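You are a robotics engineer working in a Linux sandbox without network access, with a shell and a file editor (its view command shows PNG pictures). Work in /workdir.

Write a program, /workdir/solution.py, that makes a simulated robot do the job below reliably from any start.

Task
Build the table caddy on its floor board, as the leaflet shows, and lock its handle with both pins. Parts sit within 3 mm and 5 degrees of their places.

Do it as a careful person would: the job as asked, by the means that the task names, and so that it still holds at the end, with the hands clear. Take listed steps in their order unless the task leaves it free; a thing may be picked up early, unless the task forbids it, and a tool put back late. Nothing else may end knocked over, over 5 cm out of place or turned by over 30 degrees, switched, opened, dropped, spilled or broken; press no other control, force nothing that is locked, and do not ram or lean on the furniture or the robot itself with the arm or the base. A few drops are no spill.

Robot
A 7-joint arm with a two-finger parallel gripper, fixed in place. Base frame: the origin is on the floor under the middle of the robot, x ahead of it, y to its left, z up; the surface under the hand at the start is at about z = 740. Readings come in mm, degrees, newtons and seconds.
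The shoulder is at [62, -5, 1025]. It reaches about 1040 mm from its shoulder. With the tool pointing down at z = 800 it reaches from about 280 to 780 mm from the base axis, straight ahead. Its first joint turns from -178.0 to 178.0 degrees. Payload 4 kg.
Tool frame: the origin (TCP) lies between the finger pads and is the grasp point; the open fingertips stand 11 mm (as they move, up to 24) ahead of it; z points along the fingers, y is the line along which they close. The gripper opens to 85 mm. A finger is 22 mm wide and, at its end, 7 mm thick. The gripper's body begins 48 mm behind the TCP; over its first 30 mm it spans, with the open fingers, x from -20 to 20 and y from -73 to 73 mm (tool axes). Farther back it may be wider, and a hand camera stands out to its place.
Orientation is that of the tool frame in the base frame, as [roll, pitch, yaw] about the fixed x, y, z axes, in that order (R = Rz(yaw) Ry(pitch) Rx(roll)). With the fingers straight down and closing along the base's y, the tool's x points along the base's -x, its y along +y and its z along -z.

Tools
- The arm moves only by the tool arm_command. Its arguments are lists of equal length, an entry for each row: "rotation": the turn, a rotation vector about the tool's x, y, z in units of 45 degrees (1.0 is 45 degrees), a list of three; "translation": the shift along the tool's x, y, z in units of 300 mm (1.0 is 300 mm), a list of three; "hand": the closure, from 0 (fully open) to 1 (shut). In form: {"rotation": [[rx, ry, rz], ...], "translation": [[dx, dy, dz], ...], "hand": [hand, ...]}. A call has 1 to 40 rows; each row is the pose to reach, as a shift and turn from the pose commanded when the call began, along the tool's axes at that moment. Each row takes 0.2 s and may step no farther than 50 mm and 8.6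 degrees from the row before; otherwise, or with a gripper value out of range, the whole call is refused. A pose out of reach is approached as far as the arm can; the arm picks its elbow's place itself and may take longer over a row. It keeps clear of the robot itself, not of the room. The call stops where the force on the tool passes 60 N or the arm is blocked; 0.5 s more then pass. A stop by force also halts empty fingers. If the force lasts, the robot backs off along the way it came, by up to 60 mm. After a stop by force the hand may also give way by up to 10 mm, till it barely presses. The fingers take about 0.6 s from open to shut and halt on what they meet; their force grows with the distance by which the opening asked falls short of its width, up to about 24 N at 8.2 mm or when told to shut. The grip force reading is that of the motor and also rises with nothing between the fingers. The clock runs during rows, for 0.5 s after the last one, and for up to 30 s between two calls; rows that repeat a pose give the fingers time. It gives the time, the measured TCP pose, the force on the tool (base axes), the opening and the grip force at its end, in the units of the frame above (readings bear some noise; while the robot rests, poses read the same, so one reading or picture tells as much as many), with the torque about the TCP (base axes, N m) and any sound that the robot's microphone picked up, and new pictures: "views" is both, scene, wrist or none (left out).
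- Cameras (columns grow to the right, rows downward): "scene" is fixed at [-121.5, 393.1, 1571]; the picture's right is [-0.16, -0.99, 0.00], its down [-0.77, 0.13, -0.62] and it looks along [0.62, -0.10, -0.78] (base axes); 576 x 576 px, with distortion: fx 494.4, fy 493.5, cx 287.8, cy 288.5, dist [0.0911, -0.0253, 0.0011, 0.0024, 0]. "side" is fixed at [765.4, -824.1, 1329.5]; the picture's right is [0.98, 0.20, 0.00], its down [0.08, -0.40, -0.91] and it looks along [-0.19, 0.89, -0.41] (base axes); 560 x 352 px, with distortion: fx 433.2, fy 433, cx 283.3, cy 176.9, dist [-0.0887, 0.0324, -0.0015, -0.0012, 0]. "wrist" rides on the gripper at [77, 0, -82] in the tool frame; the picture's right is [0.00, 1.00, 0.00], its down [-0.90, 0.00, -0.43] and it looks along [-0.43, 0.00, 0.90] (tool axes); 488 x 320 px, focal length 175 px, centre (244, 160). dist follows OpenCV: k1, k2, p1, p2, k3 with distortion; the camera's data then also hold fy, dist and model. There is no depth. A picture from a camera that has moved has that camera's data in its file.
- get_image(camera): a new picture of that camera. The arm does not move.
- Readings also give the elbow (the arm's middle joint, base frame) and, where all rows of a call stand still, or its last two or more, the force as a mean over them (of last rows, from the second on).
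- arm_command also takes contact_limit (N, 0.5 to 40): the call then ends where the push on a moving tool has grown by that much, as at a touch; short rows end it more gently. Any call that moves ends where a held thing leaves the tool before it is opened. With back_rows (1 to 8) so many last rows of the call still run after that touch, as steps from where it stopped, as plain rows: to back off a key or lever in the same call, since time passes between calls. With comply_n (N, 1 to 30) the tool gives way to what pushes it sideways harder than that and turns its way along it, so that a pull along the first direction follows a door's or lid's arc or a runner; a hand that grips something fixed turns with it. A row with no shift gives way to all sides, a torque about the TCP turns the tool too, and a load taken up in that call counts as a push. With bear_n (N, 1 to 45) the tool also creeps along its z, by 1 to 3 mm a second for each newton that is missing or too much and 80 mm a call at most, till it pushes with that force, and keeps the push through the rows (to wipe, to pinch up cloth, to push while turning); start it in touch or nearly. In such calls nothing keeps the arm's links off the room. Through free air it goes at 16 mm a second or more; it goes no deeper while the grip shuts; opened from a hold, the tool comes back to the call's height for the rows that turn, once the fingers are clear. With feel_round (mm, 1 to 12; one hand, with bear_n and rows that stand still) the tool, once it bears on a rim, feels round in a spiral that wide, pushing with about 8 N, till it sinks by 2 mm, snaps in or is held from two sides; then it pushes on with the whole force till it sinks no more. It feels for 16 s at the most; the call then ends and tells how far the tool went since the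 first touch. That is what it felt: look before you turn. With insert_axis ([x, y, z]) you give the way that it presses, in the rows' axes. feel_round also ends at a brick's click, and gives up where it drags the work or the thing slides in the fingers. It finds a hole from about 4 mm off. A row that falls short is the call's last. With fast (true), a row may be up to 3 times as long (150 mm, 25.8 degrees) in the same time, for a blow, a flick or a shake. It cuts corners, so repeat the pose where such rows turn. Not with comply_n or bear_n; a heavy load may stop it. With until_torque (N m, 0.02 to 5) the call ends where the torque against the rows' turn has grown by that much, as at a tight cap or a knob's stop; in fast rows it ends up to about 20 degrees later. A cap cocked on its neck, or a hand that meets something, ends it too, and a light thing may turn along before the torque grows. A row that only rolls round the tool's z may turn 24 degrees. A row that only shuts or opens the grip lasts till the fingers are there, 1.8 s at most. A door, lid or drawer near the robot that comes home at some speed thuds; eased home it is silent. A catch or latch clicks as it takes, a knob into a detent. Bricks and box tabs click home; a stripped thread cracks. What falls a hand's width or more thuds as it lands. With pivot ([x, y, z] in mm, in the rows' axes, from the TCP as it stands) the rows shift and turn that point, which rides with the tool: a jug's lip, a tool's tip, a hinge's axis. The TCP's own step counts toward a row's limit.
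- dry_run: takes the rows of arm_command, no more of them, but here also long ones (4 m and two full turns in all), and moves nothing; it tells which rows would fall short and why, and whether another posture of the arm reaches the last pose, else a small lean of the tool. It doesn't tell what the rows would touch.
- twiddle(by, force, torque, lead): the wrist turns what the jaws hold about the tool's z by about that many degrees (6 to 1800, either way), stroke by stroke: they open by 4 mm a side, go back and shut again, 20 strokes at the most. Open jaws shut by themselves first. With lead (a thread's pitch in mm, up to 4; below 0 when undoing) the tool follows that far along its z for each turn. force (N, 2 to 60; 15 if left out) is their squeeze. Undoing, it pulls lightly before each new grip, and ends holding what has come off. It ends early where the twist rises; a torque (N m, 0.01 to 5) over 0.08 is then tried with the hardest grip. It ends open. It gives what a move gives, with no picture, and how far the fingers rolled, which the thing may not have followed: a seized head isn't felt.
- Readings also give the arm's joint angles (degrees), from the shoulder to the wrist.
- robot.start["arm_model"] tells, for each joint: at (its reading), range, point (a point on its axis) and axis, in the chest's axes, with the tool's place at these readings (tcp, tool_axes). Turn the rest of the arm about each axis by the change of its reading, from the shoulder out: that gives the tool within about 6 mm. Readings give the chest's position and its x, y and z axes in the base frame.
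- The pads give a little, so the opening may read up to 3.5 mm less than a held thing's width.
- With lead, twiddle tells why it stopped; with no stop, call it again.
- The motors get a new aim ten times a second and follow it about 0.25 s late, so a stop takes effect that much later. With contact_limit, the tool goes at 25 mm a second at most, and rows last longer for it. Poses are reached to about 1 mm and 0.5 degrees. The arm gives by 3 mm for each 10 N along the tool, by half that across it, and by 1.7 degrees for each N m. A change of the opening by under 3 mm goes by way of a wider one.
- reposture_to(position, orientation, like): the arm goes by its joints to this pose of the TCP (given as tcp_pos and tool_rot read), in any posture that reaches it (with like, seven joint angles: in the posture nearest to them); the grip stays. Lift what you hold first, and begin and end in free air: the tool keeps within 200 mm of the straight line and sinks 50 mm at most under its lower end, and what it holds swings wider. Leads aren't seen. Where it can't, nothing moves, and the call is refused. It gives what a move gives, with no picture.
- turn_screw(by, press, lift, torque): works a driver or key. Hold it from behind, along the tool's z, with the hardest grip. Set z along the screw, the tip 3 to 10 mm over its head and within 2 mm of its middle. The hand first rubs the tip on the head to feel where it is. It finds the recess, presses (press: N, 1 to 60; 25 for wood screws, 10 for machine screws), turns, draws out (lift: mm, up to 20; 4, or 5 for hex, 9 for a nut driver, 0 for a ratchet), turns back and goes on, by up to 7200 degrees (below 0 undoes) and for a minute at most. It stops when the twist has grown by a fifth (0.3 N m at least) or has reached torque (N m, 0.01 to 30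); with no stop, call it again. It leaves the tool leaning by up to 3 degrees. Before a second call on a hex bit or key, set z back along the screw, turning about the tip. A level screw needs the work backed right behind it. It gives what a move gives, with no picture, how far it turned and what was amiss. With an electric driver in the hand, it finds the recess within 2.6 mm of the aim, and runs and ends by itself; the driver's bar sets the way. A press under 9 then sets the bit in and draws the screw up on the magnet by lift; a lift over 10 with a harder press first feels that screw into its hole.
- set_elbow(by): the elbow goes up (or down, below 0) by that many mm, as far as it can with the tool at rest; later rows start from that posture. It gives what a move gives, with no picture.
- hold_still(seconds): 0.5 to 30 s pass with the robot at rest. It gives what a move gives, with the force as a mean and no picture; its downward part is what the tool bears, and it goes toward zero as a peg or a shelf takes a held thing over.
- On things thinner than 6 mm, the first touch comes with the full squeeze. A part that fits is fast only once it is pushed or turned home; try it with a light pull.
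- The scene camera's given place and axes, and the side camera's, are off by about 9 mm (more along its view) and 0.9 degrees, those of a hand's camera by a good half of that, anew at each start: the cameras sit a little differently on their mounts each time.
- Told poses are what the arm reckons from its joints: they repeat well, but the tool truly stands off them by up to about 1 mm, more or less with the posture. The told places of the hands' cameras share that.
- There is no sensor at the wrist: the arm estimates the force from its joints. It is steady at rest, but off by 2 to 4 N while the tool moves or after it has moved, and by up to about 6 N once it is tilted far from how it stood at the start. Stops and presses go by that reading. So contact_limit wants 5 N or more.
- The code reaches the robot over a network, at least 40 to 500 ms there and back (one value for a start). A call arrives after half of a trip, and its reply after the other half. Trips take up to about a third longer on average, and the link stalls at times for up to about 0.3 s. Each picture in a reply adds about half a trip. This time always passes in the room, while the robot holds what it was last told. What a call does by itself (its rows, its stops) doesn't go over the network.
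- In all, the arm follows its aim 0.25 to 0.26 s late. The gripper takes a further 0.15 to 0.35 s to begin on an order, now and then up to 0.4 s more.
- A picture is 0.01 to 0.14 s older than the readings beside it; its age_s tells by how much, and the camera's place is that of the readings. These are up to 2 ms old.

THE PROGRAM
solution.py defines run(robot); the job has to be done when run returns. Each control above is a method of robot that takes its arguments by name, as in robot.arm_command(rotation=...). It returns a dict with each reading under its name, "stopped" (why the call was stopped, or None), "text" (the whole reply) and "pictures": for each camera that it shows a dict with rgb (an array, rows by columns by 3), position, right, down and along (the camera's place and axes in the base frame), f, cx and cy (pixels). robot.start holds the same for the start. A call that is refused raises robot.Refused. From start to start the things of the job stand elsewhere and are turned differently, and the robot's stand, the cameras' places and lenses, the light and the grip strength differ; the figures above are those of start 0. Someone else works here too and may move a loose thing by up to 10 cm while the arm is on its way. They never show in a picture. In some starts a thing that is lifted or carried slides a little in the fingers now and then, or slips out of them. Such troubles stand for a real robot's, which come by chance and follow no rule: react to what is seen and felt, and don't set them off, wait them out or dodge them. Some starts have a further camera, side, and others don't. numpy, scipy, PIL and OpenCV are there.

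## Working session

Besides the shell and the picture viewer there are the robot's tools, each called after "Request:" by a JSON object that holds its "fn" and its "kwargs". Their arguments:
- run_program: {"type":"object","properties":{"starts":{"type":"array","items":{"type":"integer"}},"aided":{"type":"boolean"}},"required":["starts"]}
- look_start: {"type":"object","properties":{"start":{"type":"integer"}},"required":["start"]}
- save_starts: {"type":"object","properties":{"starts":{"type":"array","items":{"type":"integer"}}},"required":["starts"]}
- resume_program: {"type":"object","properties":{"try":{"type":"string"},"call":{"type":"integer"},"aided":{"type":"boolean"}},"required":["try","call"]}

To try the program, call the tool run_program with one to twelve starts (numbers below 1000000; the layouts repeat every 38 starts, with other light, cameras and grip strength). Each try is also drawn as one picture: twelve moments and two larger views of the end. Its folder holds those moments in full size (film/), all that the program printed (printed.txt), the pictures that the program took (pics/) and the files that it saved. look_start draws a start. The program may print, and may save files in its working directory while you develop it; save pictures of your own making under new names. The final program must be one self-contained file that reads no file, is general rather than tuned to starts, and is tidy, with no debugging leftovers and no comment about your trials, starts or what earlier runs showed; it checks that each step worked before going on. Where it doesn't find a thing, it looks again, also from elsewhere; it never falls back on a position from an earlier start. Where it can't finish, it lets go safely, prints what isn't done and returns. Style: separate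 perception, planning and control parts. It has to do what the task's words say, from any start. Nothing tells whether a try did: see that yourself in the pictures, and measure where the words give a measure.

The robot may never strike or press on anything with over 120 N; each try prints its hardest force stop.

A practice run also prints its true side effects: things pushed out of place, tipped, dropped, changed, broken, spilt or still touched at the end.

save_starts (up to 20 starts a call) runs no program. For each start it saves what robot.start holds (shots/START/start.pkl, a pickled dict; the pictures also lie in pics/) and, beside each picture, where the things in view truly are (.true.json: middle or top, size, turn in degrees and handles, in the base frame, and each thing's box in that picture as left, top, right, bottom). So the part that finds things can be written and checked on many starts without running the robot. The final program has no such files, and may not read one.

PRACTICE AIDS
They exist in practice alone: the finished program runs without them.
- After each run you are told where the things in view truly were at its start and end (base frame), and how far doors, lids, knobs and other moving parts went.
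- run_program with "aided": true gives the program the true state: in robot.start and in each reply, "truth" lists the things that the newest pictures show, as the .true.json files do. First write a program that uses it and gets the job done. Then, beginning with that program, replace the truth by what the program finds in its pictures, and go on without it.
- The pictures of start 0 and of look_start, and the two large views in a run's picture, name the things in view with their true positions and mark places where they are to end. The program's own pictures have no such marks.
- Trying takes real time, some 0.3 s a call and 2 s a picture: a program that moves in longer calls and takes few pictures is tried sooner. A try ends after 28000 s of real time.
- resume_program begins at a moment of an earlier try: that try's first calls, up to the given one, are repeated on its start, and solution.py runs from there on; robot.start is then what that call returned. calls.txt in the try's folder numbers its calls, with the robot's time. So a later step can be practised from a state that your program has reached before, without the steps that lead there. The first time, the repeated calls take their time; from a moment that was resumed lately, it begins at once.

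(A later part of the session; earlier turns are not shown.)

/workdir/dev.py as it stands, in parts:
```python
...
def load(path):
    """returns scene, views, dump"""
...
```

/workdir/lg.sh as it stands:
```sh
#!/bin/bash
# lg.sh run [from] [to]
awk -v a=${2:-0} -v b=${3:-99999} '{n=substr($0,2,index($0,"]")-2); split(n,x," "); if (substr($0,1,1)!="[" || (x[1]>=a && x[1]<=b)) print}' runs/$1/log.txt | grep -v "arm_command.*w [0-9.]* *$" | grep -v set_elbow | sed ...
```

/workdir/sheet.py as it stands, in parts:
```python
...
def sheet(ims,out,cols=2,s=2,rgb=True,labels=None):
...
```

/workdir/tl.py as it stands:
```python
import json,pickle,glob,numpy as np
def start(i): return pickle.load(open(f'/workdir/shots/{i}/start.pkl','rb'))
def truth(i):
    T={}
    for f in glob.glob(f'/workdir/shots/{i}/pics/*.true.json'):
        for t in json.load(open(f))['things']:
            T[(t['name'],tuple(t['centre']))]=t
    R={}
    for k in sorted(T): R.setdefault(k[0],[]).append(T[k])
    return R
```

```bash
cd /workdir && ls runs/039_start604/pics | grep png | sed -n '150,215p' | tr '\n' ' '; echo; cat runs/039_start604/pics/$(ls runs/039_start604/pics | grep wrist.json | sed -n 80p); echo; ./lg.sh 040_start607 130 420 | cut -c1-150
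```

```text
1361_scene.png 1371_wrist.png 1372_scene.png 1375_wrist.png 1376_scene.png 1386_wrist.png 1387_scene.png 1390_wrist.png 1391_scene.png 1394_scene.png 1395_wrist.png 1396_side.png 1399_wrist.png 1400_scene.png 1403_wrist.png 1404_scene.png 1407_wrist.png 1408_scene.png 1418_wrist.png 1419_scene.png 1422_wrist.png 1423_scene.png 1433_wrist.png 1434_scene.png 1437_wrist.png 1438_scene.png 143_wrist.png 1448_wrist.png 1449_scene.png 144_scene.png 1452_wrist.png 1453_scene.png 1463_wrist.png 1464_scene.png 1467_wrist.png 1468_scene.png 1478_wrist.png 1479_scene.png 1482_wrist.png 1483_scene.png 1486_scene.png 1487_wrist.png 1488_side.png 148_wrist.png 1491_wrist.png 1492_scene.png 1495_wrist.png 1496_scene.png 149_scene.png 1506_wrist.png 1507_scene.png 1513_wrist.png 1514_scene.png 1526_scene.png 1527_wrist.png 1528_side.png 1531_scene.png 1532_wrist.png 1533_side.png 1536_wrist.png 1537_scene.png 1540_wrist.png 1541_scene.png 1544_wrist.png 1545_scene.png 1549_wrist.png 
{"position": [407.4, 371.4, 1110.2], "right": [0.7999, -0.6001, 0.0053], "down": [-0.566, -0.7514, 0.3393], "along": [-0.1996, -0.2744, -0.9407], "f": 174.6, "cx": 244.0, "cy": 160.0, "age_s": 0.02}
[132 232] arm_command 5 [505.3 381.1 821.6] F [-0.7 -1.8 1.3] w 8.1  4 touch
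[132 232] HOME 4.9
[135 233] hold side rail 1 True 9.9 slid [1.22 -0.05 7.05 0.02 -3.77 -0.03] wr0.99/136 sc1.00/30 
[137 236] arm_command 4 [505.7 381.3 821.4] F [1.3 -1.4 0.8] w 8.1  4 touch
[137 236] pushed: short 0.0 off [0.21 -0.47 0.04 0.23 0.06 -0.46] [40.6 47.2 1.7 77.8 -3.3 51.4 20.1]
[142 241] follow_up side rail 1 True moved [-0.16 -0.18 -0.28 0.14 0.01 -0.25] wr0.99/151 sc1.00/38 
[142 241] TAKE side rail 2 w8 tip[-20. 0. -8.] tilt0
[147 247] follow_up side rail 2 True moved [-0.17 -0.02 -0.12 0.2 0.06 0.03] wr1.00/153 sc0.77/41 
[154 259] taken w 8.1 [21.7 58.8 4.2 52. -3.7 69.2 26.4]
[154 259] PUT floor board [0. 42. 42. 0. 0. 0.] w8 tip[-20. 0. -8.] tilt0
[155 262] arm_command 34 [676.4 225.2 1032.1] F [-0.1 -1.9 4.2] w 0.0  10: the held thing left the to ['heard: thud']
[156 264] TROUBLE the side rail 2 is not where it was
[156 264] SEEK side rail 2 [693.18 240.38 1020.21]
[166 273] find side rail 2 True [676.85 265.19 759.14 63.43 26.41 39.81] 0.99 
[166 273] EXAMINE [676.85 265.19 759.14]
[178 301] find side rail 2 True [676.66 264.6 759.87 63.35 26.41 39.8 ] 0.95 
[178 301] TAKE side rail 2 ROUGH w36 tip[0. -9. -4.] tilt0
[183 339] follow_up side rail 2 True moved [-0.14 -0.42 0.14 0.05 -0.05 -0.04] wr0.89/184 sc0.98/61 
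[190 351] taken w 35.9 [24.6 63.2 4.5 47.2 -4.4 69.5 24.2]
[190 351] PUT None [263.37 456.67 750.78 63.35 26.41 39.8 ] ROUGH w36 tip[0. -9. -4.] tilt0
[190 351] LAY [263.37 456.67 750.78 63.35 26.41 39.8 ]
[192 362] arm_command 19 [263.6 457.5 763.2] F [0.7 -1.6 1.4] w 35.9  15 touch
[197 366] follow_up side rail 2 True moved [0.31 -5.31 -4.42 21.63 -0.27 0.07] wr0.94/192 sc0.74/83 
[197 366] TROUBLE the side rail 2 has shifted
[202 371] follow_up floor board True moved [-0.06 0.3 -0.33 0.03 0.02 0. ] sc1.00/83 wr0.86/81 si1.00/53 
[202 371] follow_up end kit True moved [0.01 -0.28 -0.49 0.03 0.03 -0.08] sc0.90/108 wr0.92/60 si0.97/108 
[202 371] follow_up side rail 2 True moved [-0.57 0.47 -0.69 1. -0.05 -0.02] sc0.95/96 wr1.00/56 si0.95/64 
[202 371] follow_up handle bar True moved [0.01 -0.31 0.28 -0.21 0.02 -0.01] sc0.77/88 wr0.00/0 si0.91/64 
[202 371] TAKE side rail 2 w36 tip[-60. -3. 0.] tilt0
[207 403] follow_up side rail 2 True moved [0.14 -0.5 0.1 -0.55 0.04 0.06] wr1.00/158 sc0.88/85 
[214 415] taken w 35.9 [70.3 39. 0.8 105.5 0.9 35.9 -25.3]
[214 415] PUT end kit [-60. 45. 116. 69.28 69.28 -69.28] w36 tip[-60. -3. 0.] tilt90
[218 424] hold side rail 2 True 9.9 slid [2.12 -0.28 1.28 0.14 -6.85 -0.25] wr0.85/152 sc0.88/42 
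[218 424] follow_up end kit True moved [-0.05 0.15 0.01 0.01 -0.01 0.01] wr0.00/0 sc0.99/20 
[222 427] hold side rail 2 True 0.0 slid [1.98 -0.23 1.62 0.12 -7.4 -0.14] wr0.96/151 sc1.00/21 
[222 427] follow_up end kit False moved [0. 0. 0. 0. 0. 0.] wr0.00/0 sc1.00/2 
[222 427] TROUBLE the end kit is not where it was
[222 427] SEEK end kit [201.9 688.94 756.9 ]
[232 439] follow_up end kit True moved [-0.54 0.71 0.01 0.02 0. -0.05] wr0.65/177 sc0.93/176 wr0.83/98 
[232 439] PUT end kit [5. 45. 116. 69.28 69.28 -69.28] w36 tip[-60. -1. 0.] tilt83
[236 469] hold side rail 2 True 0.0 slid [2.14 -0.28 1.73 0.19 -7.41 -0.09] wr0.95/152 sc1.00/21 
[236 469] follow_up end kit False moved [0. 0. 0. 0. 0. 0.] wr0.00/0 sc0.00/0 
[236 469] TROUBLE the end kit is not where it was
[236 469] SEEK end kit [202.12 689.8 756.91]
[246 483] follow_up end kit True moved [0.15 -0.19 0.32 0.02 -0.01 0.03] wr0.63/179 sc0.93/176 wr0.86/100 
[246 483] PUT end kit [-60. 45. 116. 69.28 69.28 -69.28] w36 tip[-60. -1. 0.] tilt83
[250 512] hold side rail 2 True 0.0 slid [2.09 -0.36 1.79 0.05 -7.48 -0.17] wr0.93/152 sc0.95/22 
[250 512] follow_up end kit True moved [0.18 0.1 -0.02 -0. 0. -0.03] wr0.00/0 sc0.96/26 
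[254 517] hold side rail 2 True 0.0 slid [2.2 -0.45 1.81 0.1 -7.46 -0.15] wr0.95/153 sc1.00/20 
[254 517] follow_up end kit False moved [0. 0. 0. 0. 0. 0.] wr0.00/0 sc0.75/8 
[254 517] TROUBLE the end kit is not where it was
[254 517] SEEK end kit [202.26 689.48 757.21]
[264 530] follow_up end kit True moved [-0.06 -0.04 -0.05 0. -0.01 0.06] wr0.62/180 sc0.93/176 wr0.87/97 
[264 530] PUT end kit [5. 45. 116. 69.28 69.28 -69.28] w36 tip[-60. -1. 0.] tilt83
[268 557] hold side rail 2 True 9.9 slid [3.17 0.03 0.34 -0.01 -6.48 0.1 ] wr0.75/152 sc0.94/19 
[268 557] follow_up end kit True moved [0.61 -0. -0.11 -0. 0. -0.02] wr0.00/0 sc0.89/18 
[272 560] hold side rail 2 True 0.0 slid [2.21 -0.14 1.87 0.04 -7.6 -0.15] wr0.94/162 sc0.95/19 
[272 560] follow_up end kit True moved [0.03 0. -0. -0. 0. -0.02] wr0.00/0 sc0.94/16 
[276 564] hold side rail 2 True 0.0 slid [2.72 -0.13 1.83 0.05 -7.72 -0.18] wr0.85/163 sc1.00/7 
[276 564] follow_up end kit False moved [0. 0. 0. 0. 0. 0.] wr0.00/0 sc0.00/0 
[276 564] TROUBLE the end kit is not where it was
[276 564] SEEK end kit [202.58 688.99 757.05]
[286 578] follow_up end kit True moved [-0.67 -0.34 0.29 0. -0. 0.05] wr0.62/178 sc0.94/175 wr0.85/99 
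[286 578] PUT end kit [-60. 45. 116. 69.28 69.28 -69.28] w36 tip[-61. -1. 0.] tilt82
[290 605] hold side rail 2 True 9.9 slid [4.32 -0.12 3.02 0.01 -12.11 -0.16] wr0.89/152 sc0.95/19 
[290 605] follow_up end kit True moved [0.56 -0.29 -0.13 0. 0. 0.07] wr0.00/0 sc0.87/54 
[294 608] hold side rail 2 True 0.0 slid [4.51 -0.19 2.87 0.07 -12.05 -0.17] wr0.93/153 sc1.00/19 
[294 608] follow_up end kit True moved [0.57 -0.05 -0.07 0. 0.01 -0.1 ] wr0.00/0 sc0.85/69 
[298 613] hold side rail 2 True 0.0 slid [4.37 -0.11 2.88 0.03 -12.09 -0.19] wr0.91/153 sc0.93/14 
[298 613] follow_up end kit True moved [0.2 -0.05 -0.07 -0. 0. 0.1 ] wr0.00/0 sc0.91/49 
[303 620] arm_command 8 [214.1 745.2 947.6] F [-2.8 -1.4 -0.2] w 35.9  5 touch
[303 620] pushed: short 17.8 off [-17.84 -1.26 0.4 -0.17 0.04 -0.44] [59.4 62.7 7.1 68.8 -97.6 72.8 -50.5]
[309 627] hold side rail 2 True 0.0 slid [4.22 -0.31 2.62 0.12 -11.62 -0.08] wr0.96/161 sc1.00/19 
[309 627] follow_up end kit True moved [0.17 -0.09 -0. 0.01 0. -0.09] wr0.00/0 sc0.85/68 
[313 631] hold side rail 2 True 0.0 slid [4.29 -0.17 2.72 0.05 -11.65 -0.12] wr0.93/159 sc0.93/15 
[313 631] follow_up end kit True moved [-0.11 -0.11 -0. -0. 0. 0.04] wr0.00/0 sc0.94/48 
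[318 638] arm_command 8 [215.3 744.8 947.6] F [-2.5 -2.4 2.3] w 35.9  5 touch
[318 638] pushed: short 17.9 off [-17.86 0.05 -0.92 -0.14 0.34 -0.2 ] [58.8 62.7 6. 68.9 -97.2 72.4 -49.8]
[324 645] hold side rail 2 True 0.0 slid [4.34 -0.22 2.46 0.03 -11.57 -0.08] wr0.96/159 sc1.00/20 
[324 645] follow_up end kit True moved [0.13 0.08 -0.01 0. 0. 0.01] wr0.00/0 sc0.84/66 
[328 650] hold side rail 2 True 0.0 slid [4.21 -0.34 2.81 0.06 -11.49 -0.08] wr0.92/160 sc1.00/15 
[328 650] follow_up end kit True moved [-0.05 -0.17 0. -0. 0. 0.01] wr0.00/0 sc0.91/44 
[333 657] arm_command 8 [214.6 743.7 947.4] F [-2.7 -2.4 1.1] w 35.9  5 touch
[333 657] pushed: short 17.8 off [-17.82 0.02 0.2 0.12 0.11 -0.43] [58.1 62.7 4.6 69.5 -96.9 71.7 -49.1]
[339 664] hold side rail 2 True 9.9 slid [3.82 -0.15 2.81 0.08 -10.5 0.01] wr0.93/159 sc1.00/20 
[339 664] follow_up end kit True moved [-0.1 0.12 0.03 -0. -0. 0. ] wr0.00/0 sc0.80/61 
[343 666] hold side rail 2 True 0.0 slid [3.61 -0.16 2.43 0.06 -10.45 0.01] wr0.94/158 sc1.00/20 
[343 666] follow_up end kit True moved [0.04 0.1 -0.01 -0. -0. 0.07] wr0.00/0 sc0.84/60 
[347 671] hold side rail 2 True 0.0 slid [3.79 -0.31 2.61 0.05 -10.43 -0. ] wr0.94/150 sc1.00/15 
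[347 671] follow_up end kit True moved [-0.1 -0.06 0.01 -0.01 0. -0.07] wr0.00/0 sc0.92/37 
[351 678] pushed: short -0.2 off [0.21 -1.77 -1.07 0.03 -0.08 -0.17] [57.4 65.2 3.1 68.3 -97.1 71.6 -47.5]
[356 683] follow_up side rail 2 True moved [2.82 -13.63 -0.19 -3.5 -0.05 -0.11] wr0.76/156 sc0.24/7 
[356 683] TROUBLE the side rail 2 has shifted
[361 689] follow_up floor board True moved [0.02 0.19 -0.26 0.01 0. 0.02] sc1.00/83 wr0.85/81 si1.00/53 
[361 689] follow_up end kit True moved [5.84 -4.93 0.14 0.06 0.08 -2.8 ] sc0.72/123 wr0.82/60 si0.95/105 
[361 689] follow_up handle bar True moved [0.72 -0.34 -0.65 -0.15 0.02 0.01] sc0.78/88 wr0.00/0 si0.91/64 
[361 689] TAKE side rail 2 w8 tip[-20. 0. -8.] tilt90
[366 702] follow_up side rail 2 False moved [0. 0. 0. 0. 0. 0.] wr0.10/141 sc0.42/69 
[366 702] TROUBLE the side rail 2 is not where it was
[366 702] SEEK side rail 2 [196.66 766.04 862.56]
[376 713] follow_up side rail 2 False moved [0. 0. 0. 0. 0. 0.] wr0.36/63 sc0.35/58 wr0.43/18 
[376 713] follow_up end kit True moved [3.62 1.69 1.65 0.01 -0.05 -0.69] wr0.79/158 sc0.92/174 wr0.83/157 
[376 713] find side rail 2 True [181.36 788.34 860.67 17.65 -91.85 42.7 ] 0.90 
[376 713] TAKE side rail 2 w8 tip[20. 0. -8.] tilt91
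[381 730] follow_up side rail 2 True moved [0.29 -0.97 0.18 0.22 -0.05 -0.06] wr0.26/146 sc0.96/77 
[388 742] taken w 8.1 [110.1 72.3 15. 68.4 100.6 65.2 -128.6]
[388 742] PUT floor board [0. 42. 42. 0. 0. 0.] w8 tip[20. 0. -8.] tilt0
[393 751] hold side rail 2 True 0.0 slid [0.03 0.04 0.65 0.22 -0.46 0.07] wr0.93/130 sc0.91/49 
[393 751] follow_up floor board True moved [0.29 -0.77 0.79 0.03 -0.02 -0.07] wr0.86/58 sc0.99/83 
[397 756] hold side rail 2 True 0.0 slid [0.2 -0.04 0.72 0.18 -0.77 -0.1 ] wr0.97/130 sc0.80/37 
[397 756] follow_up floor board True moved [-0.21 -0. 0.12 0.04 -0.01 0.03] wr1.00/60 sc1.00/80 
[405 772] pushed: short 0.3 off [0.87 0.01 0.3 0.03 -0.08 -0.3 ] [41.9 53.1 -15.1 68.3 14. 59.3 -0.6]
[410 777] follow_up side rail 2 True moved [0.68 -0.06 0.01 0.12 -0.07 -0.16] wr0.97/154 sc0.84/26 
[410 777] TAKE divider w8 tip[0. 0. -3.] tilt0
[415 784] follow_up divider True moved [-0.34 0.1 0.3 -0.22 -0.05 -0.17] wr0.93/85 sc0.95/19 
```

```bash
cd /workdir && ls runs/039_start604 runs/039_start604/film; ls runs/039_start604/pics | grep wrist.png | sort -n | awk -F_ '$1>330 && $1<700' | tr '\n' ' '; cat sheet.py; cat dev.py
```

```text
runs/039_start604:
calls.txt
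film
film.png
pics
printed.txt
solution.py

runs/039_start604/film:
00_0s.png
01_1418s.png
02_1624s.png
03_1806s.png
04_1861s.png
05_1933s.png
06_2018s.png
07_2059s.png
08_2123s.png
09_2201s.png
10_2274s.png
11_2432s.png
333_wrist.png 341_wrist.png 346_wrist.png 356_wrist.png 361_wrist.png 366_wrist.png 377_wrist.png 381_wrist.png 392_wrist.png 396_wrist.png 401_wrist.png 405_wrist.png 409_wrist.png 420_wrist.png 424_wrist.png 435_wrist.png 439_wrist.png 450_wrist.png 454_wrist.png 465_wrist.png 469_wrist.png 480_wrist.png 484_wrist.png 489_wrist.png 493_wrist.png 497_wrist.png 508_wrist.png 512_wrist.png 516_wrist.png 520_wrist.png 524_wrist.png 535_wrist.png 539_wrist.png 548_wrist.png 552_wrist.png 557_wrist.png 562_wrist.png 566_wrist.png 577_wrist.png 582_wrist.png 593_wrist.png 597_wrist.png 601_wrist.png 605_wrist.png 616_wrist.png 620_wrist.png 631_wrist.png 635_wrist.png 646_wrist.png 650_wrist.png 661_wrist.png 665_wrist.png 676_wrist.png 680_wrist.png 691_wrist.png 695_wrist.png import cv2,numpy as np
def sheet(ims,out,cols=2,s=2,rgb=True,labels=None):
    L=[]
    for k,im in enumerate(ims):
        im=np.ascontiguousarray(im[...,::-1] if rgb else im)
        if s!=1: im=cv2.resize(im,None,fx=s,fy=s,interpolation=cv2.INTER_CUBIC if s>1 else cv2.INTER_AREA)
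        cv2.putText(im,str(labels[k] if labels else k),(4,18),0,0.6,(0,255,255),2); L.append(im)
    H=max(i.shape[0] for i in L); W=max(i.shape[1] for i in L)
    L=[cv2.copyMakeBorder(i,0,H-i.shape[0],0,W-i.shape[1],0) for i in L]
    while len(L)%cols: L.append(L[0]*0)
    cv2.imwrite(out,np.vstack([np.hstack(L[r:r+cols]) for r in range(0,len(L),cols)]))
import glob,pickle,sys,time
exec(''.join(open(f).read() for f in sorted(glob.glob('/workdir/src/[a-z]_*.py'))))
from tl import start,truth
from sheet import sheet
np.set_printoptions(suppress=True,precision=2,linewidth=170)
CAM_IN_TOOL=None
def tool_of(r): return pose(r['tcp_pos'],Rotation.from_euler('xyz',r['tool_rot'],degrees=True).as_matrix())
def overlay(view,bodies,everything=None,s=3,crop=None,meas=False):
    im=cv2.resize(view.rgb,None,fx=s,fy=s,interpolation=cv2.INTER_CUBIC)
    S=EdgeSamples(view,bodies,solids_of(everything or bodies))
    if S.count:
        off,con=S.measure(1.5)
        for p,o,c in zip(S.pixels,off,con):
            q=(p+0.5)*s-0.5
            cv2.circle(im,(int(round(q[0]*16)),int(round(q[1]*16))),10,(0,255,0) if abs(o)<0.6 and c>0.04 else (255,0,255),-1,cv2.LINE_AA,4)
        if crop=='auto':
            lo=np.maximum(S.pixels.min(0)-12,0).astype(int); hi=(S.pixels.max(0)+12).astype(int); crop=(lo[0],lo[1],hi[0],hi[1])
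    if crop is not None and crop!='auto': im=im[crop[1]*s:crop[3]*s,crop[0]*s:crop[2]*s]
    return im
def p6(T): return np.r_[T[:3,3],turn_vector(T[:3,:3])]
def true_bodies(i):
    t=truth(i); B={}
    f=t['caddy floor'][0]; B['floor']=Body('floor',FLOOR,flat(*f['centre'][:2],756,f['yaw']))
    e=t['end board']; d=t['short divider'][0]; mid=np.mean([x['centre'] for x in e],0); 
    for yaw in (d['yaw'],d['yaw']+180):
        K=flat(*d['centre'][:2],749,yaw)@flat(30,85,0)
        if np.linalg.norm(apply(K,(-27.5,45,0))[:2]-mid[:2])<30: B['end kit']=Body('end kit',END_KIT,K)
    r=t['side rail']; mid=np.mean([x['centre'] for x in r],0); yaw=wrap(2*(r[0]['yaw']-90+45))/2-45
    B['rail kit']=Body('rail kit',RAIL_KIT,flat(*mid[:2],749,yaw)@flat(-44,0,0))
    for n,(sh,k,loc) in PARTS.items(): B[n]=Body(n,sh,loc.copy(),B[k])
    if 'handle bar' in t:
        b=t['handle bar'][0]; B['bar']=Body('bar',BAR,flat(*b['centre'],b['yaw']))
    return B

def load(path):
    """returns scene, views, dump"""
    d=pickle.load(open(path,'rb')); st=d['state']
    hand=Body('hand',None); sc=Scene({'pictures':st['mounts']},hand); sc.usual={k:tuple(v) for k,v in st['usual'].items()}
    B={b.name:b for b in [sc.hand,sc.grip,sc.floor,sc.leaflet,*sc.kits.values(),*sc.parts.values()]}
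    for n,(loc,par,pl) in st['bodies'].items():
        B[n].local=loc.copy(); B[n].parent=B[par] if par else None
        if pl: sc.placed.add(B[n])
        B[n].anchor=st.get('anchors',{}).get(n,B[n].local)
    for n,m in st['mounts'].items(): sc.mounts[n].local=m.copy()
    views=[]
    for v in d['views']:
        T=v['told']
        pic=dict(rgb=cv2.imdecode(v['png'],1),right=T[:3,0],down=T[:3,1],along=T[:3,2],position=T[:3,3],f=v['focal'][0],fy=v['focal'][1],cx=v['centre'][0]+0.5,cy=v['centre'][1]+0.5,dist=v['dist'])
        views.append(View(v['name'],pic,sc.mounts[v['name']],Boxes(*v['boxes'])))
    sc.B=B
    for v in views:
        if len(sc.usual[v.name])==2: sc.usual[v.name]+=(usual_colour(v)[2],)
    return sc,views,d
def rectify(view,frame,z,xr,yr,s=6):
    xs=np.arange(xr[0],xr[1],1/s); ys=np.arange(yr[1],yr[0],-1/s)
    g=np.stack(np.meshgrid(xs,ys),-1); P=apply(frame,np.dstack([g,np.full(g.shape[:2],z)]))
    px=view.project(P)[0].astype(np.float32)
    return cv2.remap(view.rgb,px,None,cv2.INTER_CUBIC)
```

```bash
cd /workdir && cat > t71.py <<'E'
import json,glob,sys,numpy as np,cv2
from sheet import sheet
run=sys.argv[1]; a,b=int(sys.argv[2]),int(sys.argv[3])
fs=sorted(glob.glob(f'runs/{run}/pics/*_wrist.json'),key=lambda f:int(f.split('/')[-1].split('_')[0]))
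for f in fs:
    n=int(f.split('/')[-1].split('_')[0])
    if not a<=n<=b: continue
    j=json.load(open(f)); R=np.array([j['right'],j['down'],j['along']]).T
    C=np.array([[0,1,0],[-.9,0,-.43],[-.43,0,.9]]).T; C=C/np.linalg.norm(C,axis=0)
    T=R@C.T; p=np.array(j['position'])-T@[77,0,-82]
    print(n,np.round(p,1),'z',np.round(T[:,2],2),'yaw',round(np.degrees(np.arctan2(T[1,0],T[0,0])),1))
E
python t71.py 039_start604 325 640
```

```text
325 [460.2 439.9 914.2] z [-0.02 -0.03 -1.  ] yaw 52.9
329 [460.1 439.6 918. ] z [ 0. -0. -1.] yaw 52.9
333 [462.5 442.5 918.1] z [ 0. -0. -1.] yaw 52.9
341 [475.5 461.3 918.7] z [ 0.  0. -1.] yaw 53.3
346 [486.4 475.3 918.4] z [ 0.    0.01 -1.  ] yaw 52.9
356 [486.6 476.  960.5] z [ 0.01 -0.   -1.  ] yaw 53.2
361 [ 441.8  415.5 1039.6] z [-0.    0.01 -1.  ] yaw 127.1
366 [262.6 533.1 841.8] z [ 0.23 -0.12 -0.97] yaw -28.9
377 [ 514.7  511.4 1017.1] z [ 0.11  0.14 -0.98] yaw 53.0
381 [511.7 508.4 965.1] z [ 0.11  0.14 -0.98] yaw 53.0
392 [ 513.6  512.4 1017.2] z [ 0.11  0.14 -0.98] yaw 52.7
396 [512.5 510.  965.6] z [ 0.1   0.14 -0.98] yaw 53.2
401 [ 441.6  416.  1039.4] z [ 0. -0. -1.] yaw 107.6
405 [ 513.8  511.8 1018.6] z [ 0.11  0.14 -0.98] yaw 53.0
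409 [511.6 510.5 965.6] z [ 0.1   0.14 -0.99] yaw 53.0
420 [ 514.2  513.4 1017.9] z [ 0.1   0.14 -0.99] yaw 53.0
424 [512.8 509.4 965.9] z [ 0.1   0.13 -0.99] yaw 52.5
435 [ 514.1  513.4 1017.4] z [ 0.11  0.14 -0.98] yaw 53.0
439 [512.5 509.3 965.2] z [ 0.1   0.13 -0.99] yaw 53.1
450 [ 515.3  513.6 1017. ] z [ 0.1   0.13 -0.99] yaw 53.1
454 [511.9 509.6 965.6] z [ 0.1   0.14 -0.98] yaw 52.7
465 [ 513.3  512.4 1019.3] z [ 0.11  0.13 -0.98] yaw 53.1
469 [511.8 509.7 967.3] z [ 0.11  0.13 -0.98] yaw 53.1
480 [ 513.6  514.1 1018.9] z [ 0.11  0.13 -0.99] yaw 53.1
484 [510.6 508.8 966.5] z [ 0.11  0.14 -0.98] yaw 53.1
489 [ 441.7  415.1 1039.7] z [-0.  0. -1.] yaw 107.1
493 [ 512.9  513.1 1018.5] z [ 0.11  0.14 -0.98] yaw 53.2
497 [511.3 508.5 966.8] z [ 0.11  0.14 -0.98] yaw 52.7
508 [ 514.6  512.6 1019.1] z [ 0.11  0.14 -0.98] yaw 52.9
512 [512.1 510.  967. ] z [ 0.11  0.13 -0.99] yaw 53.0
516 [508.9 506.1 966.4] z [ 0.1   0.13 -0.99] yaw 53.0
520 [513.3 511.8 967.4] z [ 0.1   0.14 -0.99] yaw 52.9
524 [512.2 510.3 967.1] z [ 0.11  0.13 -0.99] yaw 53.0
535 [ 515.1  513.6 1018.9] z [ 0.11  0.13 -0.98] yaw 53.0
539 [512.4 510.6 966. ] z [ 0.1   0.14 -0.98] yaw 52.9
548 [ 514.2  513.4 1018.6] z [ 0.1   0.13 -0.99] yaw 53.0
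552 [513.1 510.3 966.6] z [ 0.12  0.14 -0.98] yaw 53.0
557 [ 440.3  415.1 1039.4] z [-0.  0. -1.] yaw 106.9
562 [260.1 533.6 885.7] z [-0.23  0.13 -0.96] yaw 151.7
566 [260.6 533.8 834. ] z [-0.23  0.12 -0.97] yaw 151.3
577 [270.8 528.8 844.6] z [-0.23  0.12 -0.97] yaw 151.3
582 [319.4 593.7 839.1] z [-0.44  0.23 -0.87] yaw 151.2
593 [ 512.8  510.3 1017.4] z [ 0.26  0.34 -0.9 ] yaw 53.0
597 [510.8 507.3 964.8] z [ 0.26  0.34 -0.9 ] yaw 53.0
601 [ 513.4  512.2 1019. ] z [ 0.24  0.32 -0.92] yaw 52.9
605 [511.6 508.1 967.1] z [ 0.25  0.33 -0.91] yaw 53.0
616 [ 513.9  513.6 1017.1] z [ 0.25  0.32 -0.91] yaw 53.1
620 [511.1 507.6 966.2] z [ 0.25  0.34 -0.91] yaw 53.6
631 [ 513.8  511.8 1017.5] z [ 0.25  0.33 -0.91] yaw 52.9
635 [510.7 507.8 965.5] z [ 0.25  0.33 -0.91] yaw 52.9
```

```bash
cd /workdir && python - <<'E'
import cv2
from sheet import sheet
ns=[356,361,377,381,396,409]
sheet([cv2.imread(f'runs/039_start604/pics/{n}_wrist.png') for n in ns],'v/a604.png',cols=2,s=1.5,rgb=False,labels=ns)
E
grep -n "TAKE pin\|PUT handle\|pushed\|hold pin\|barx" runs/040_start604/log.txt | tail -22 | cut -c1-170; python t71.py 040_start604 470 560
```

```text
186:[453   708] hold pin 1 True 0.0  slid [ 0.46  0.29  0.35  0.09  0.28 -0.01] wr0.84/21 sc0.88/8 
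187:[453   708] follow_up handle bar True moved [-0.71 -0.02  0.33 -0.18 -0.02  0.03] barx -0.6 wr0.84/37 sc0.90/70 
192:[460   718]   pushed: short -0.8 off [-0.42  0.77 -0.77  0.38  0.21 -0.15] [46.8 44.2 -2.  62.7  0.3 57.8  4.3]
193:[465   723] follow_up pin 1 True moved [-0.55  1.7  -0.19  0.03  0.2   0.41] barx -2.1 wr1.00/21 sc1.00/3 
194:[465   723] TAKE pin 2 w16 tip[  0. -11.   5.] tilt0
195:[470   733] follow_up pin 2 True moved [ 0.25 -0.28  0.15 -0.84  0.15  0.2 ] barx -2.1 wr1.00/23 sc1.00/10 
199:[477   745] PUT handle bar [106.   0.   8.   0.   0.  90.] w16 tip[  0. -11.   5.] tilt0
200:[481   752] hold pin 2 True 9.9  slid [0.01 0.27 3.83 0.05 0.85 0.03] wr0.74/40 sc1.00/1 
201:[481   752] follow_up handle bar True moved [ 0.49  0.31 -0.15  0.26 -0.02 -0.01] barx -1.6 wr0.90/71 sc0.93/66 
202:[485   755] hold pin 2 True 0.0  slid [0.01 0.17 3.83 0.02 0.88 0.01] wr0.75/42 sc1.00/1 
203:[485   755] follow_up handle bar True moved [-0.16  0.08  0.01 -0.    0.01  0.03] barx -1.8 wr0.98/68 sc0.92/66 
204:[489   760] hold pin 2 True 0.0  slid [0.01 0.17 3.83 0.02 0.88 0.01] wr0.77/38 sc0.00/0 
205:[489   760] follow_up handle bar True moved [-0.01  0.02 -0.11 -0.05  0.02 -0.01] barx -1.8 wr0.89/60 sc0.95/64 
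210:[496   770]   pushed: short -1.5 off [ 0.41  0.16 -1.46  0.34  0.07  0.11] [43.4 25.2 -4.  94.6  2.3 60.6  4.7]
211:[501   775] follow_up pin 2 True moved [ 0.38  1.23 -0.14  0.1   0.76 -0.1 ] barx -2.8 wr0.93/14 sc1.00/5 
213:[511   787] follow_up end board 1 True moved [-0.21 -0.11  0.24  0.02  0.03  0.04] barx -2.5 sc0.93/34 wr0.85/44 si0.96/49 
214:[511   787] follow_up end board 2 True moved [ 0.    0.01 -0.14 -0.02 -0.   -0.02] barx -2.5 sc0.97/38 wr0.92/44 si0.96/51 
217:[516   796] follow_up handle bar True moved [-0.09 -0.2   0.85  0.17 -0.1  -0.11] barx -2.6 wr0.92/118 sc0.92/56 
225:[539   825] follow_up handle bar True moved [-0.35 -0.01  0.63 -0.2   0.14 -0.04] barx -0.8 wr0.93/118 sc0.93/56 
226:[544   830] follow_up handle bar True moved [ 0.59  0.52 -1.17  0.22  0.02  0.06] barx -0.6 sc0.94/66 wr0.97/101 si0.95/74 
228:[554   840] follow_up end board 1 True moved [ 0.39 -0.09 -0.01  0.01 -0.01  0.03] barx -0.6 sc0.99/34 wr0.79/44 si0.96/49 
229:[554   840] follow_up end board 2 True moved [-0.02 -0.03 -0.07 -0.02  0.02  0.  ] barx -0.6 sc0.89/38 wr0.94/42 si0.92/51 
472 [ 513.3  512.8 1016.7] z [ 0.11  0.14 -0.98] yaw 53.0
476 [511.  508.6 964.9] z [ 0.11  0.13 -0.98] yaw 52.4
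488 [502.  497.2 970.9] z [ 0.16  0.2  -0.97] yaw 52.5
493 [313.9 595.3 845.4] z [-0.    0.01 -1.  ] yaw 151.3
504 [ 366.3  317.7 1016.6] z [ 0.05  0.07 -1.  ] yaw 53.0
508 [ 364.9  317.1 1020.5] z [ 0.05  0.06 -1.  ] yaw 52.5
512 [367.6 320.1 968.3] z [ 0.05  0.05 -1.  ] yaw 52.6
524 [371.2 324.6 981.4] z [ 0.   -0.01 -1.  ] yaw 52.9
529 [ 442.2  415.3 1039.7] z [-0. -0. -1.] yaw 127.1
534 [ 441.5  416.1 1039.2] z [ 0. -0. -1.] yaw -32.2
539 [457.  435.8 955.7] z [-0.  0. -1.] yaw 52.7
548 [456.3 435.7 914.7] z [ 0. -0. -1.] yaw 53.1
553 [456.2 435.4 914.8] z [ 0.01 -0.   -1.  ] yaw 52.9
```

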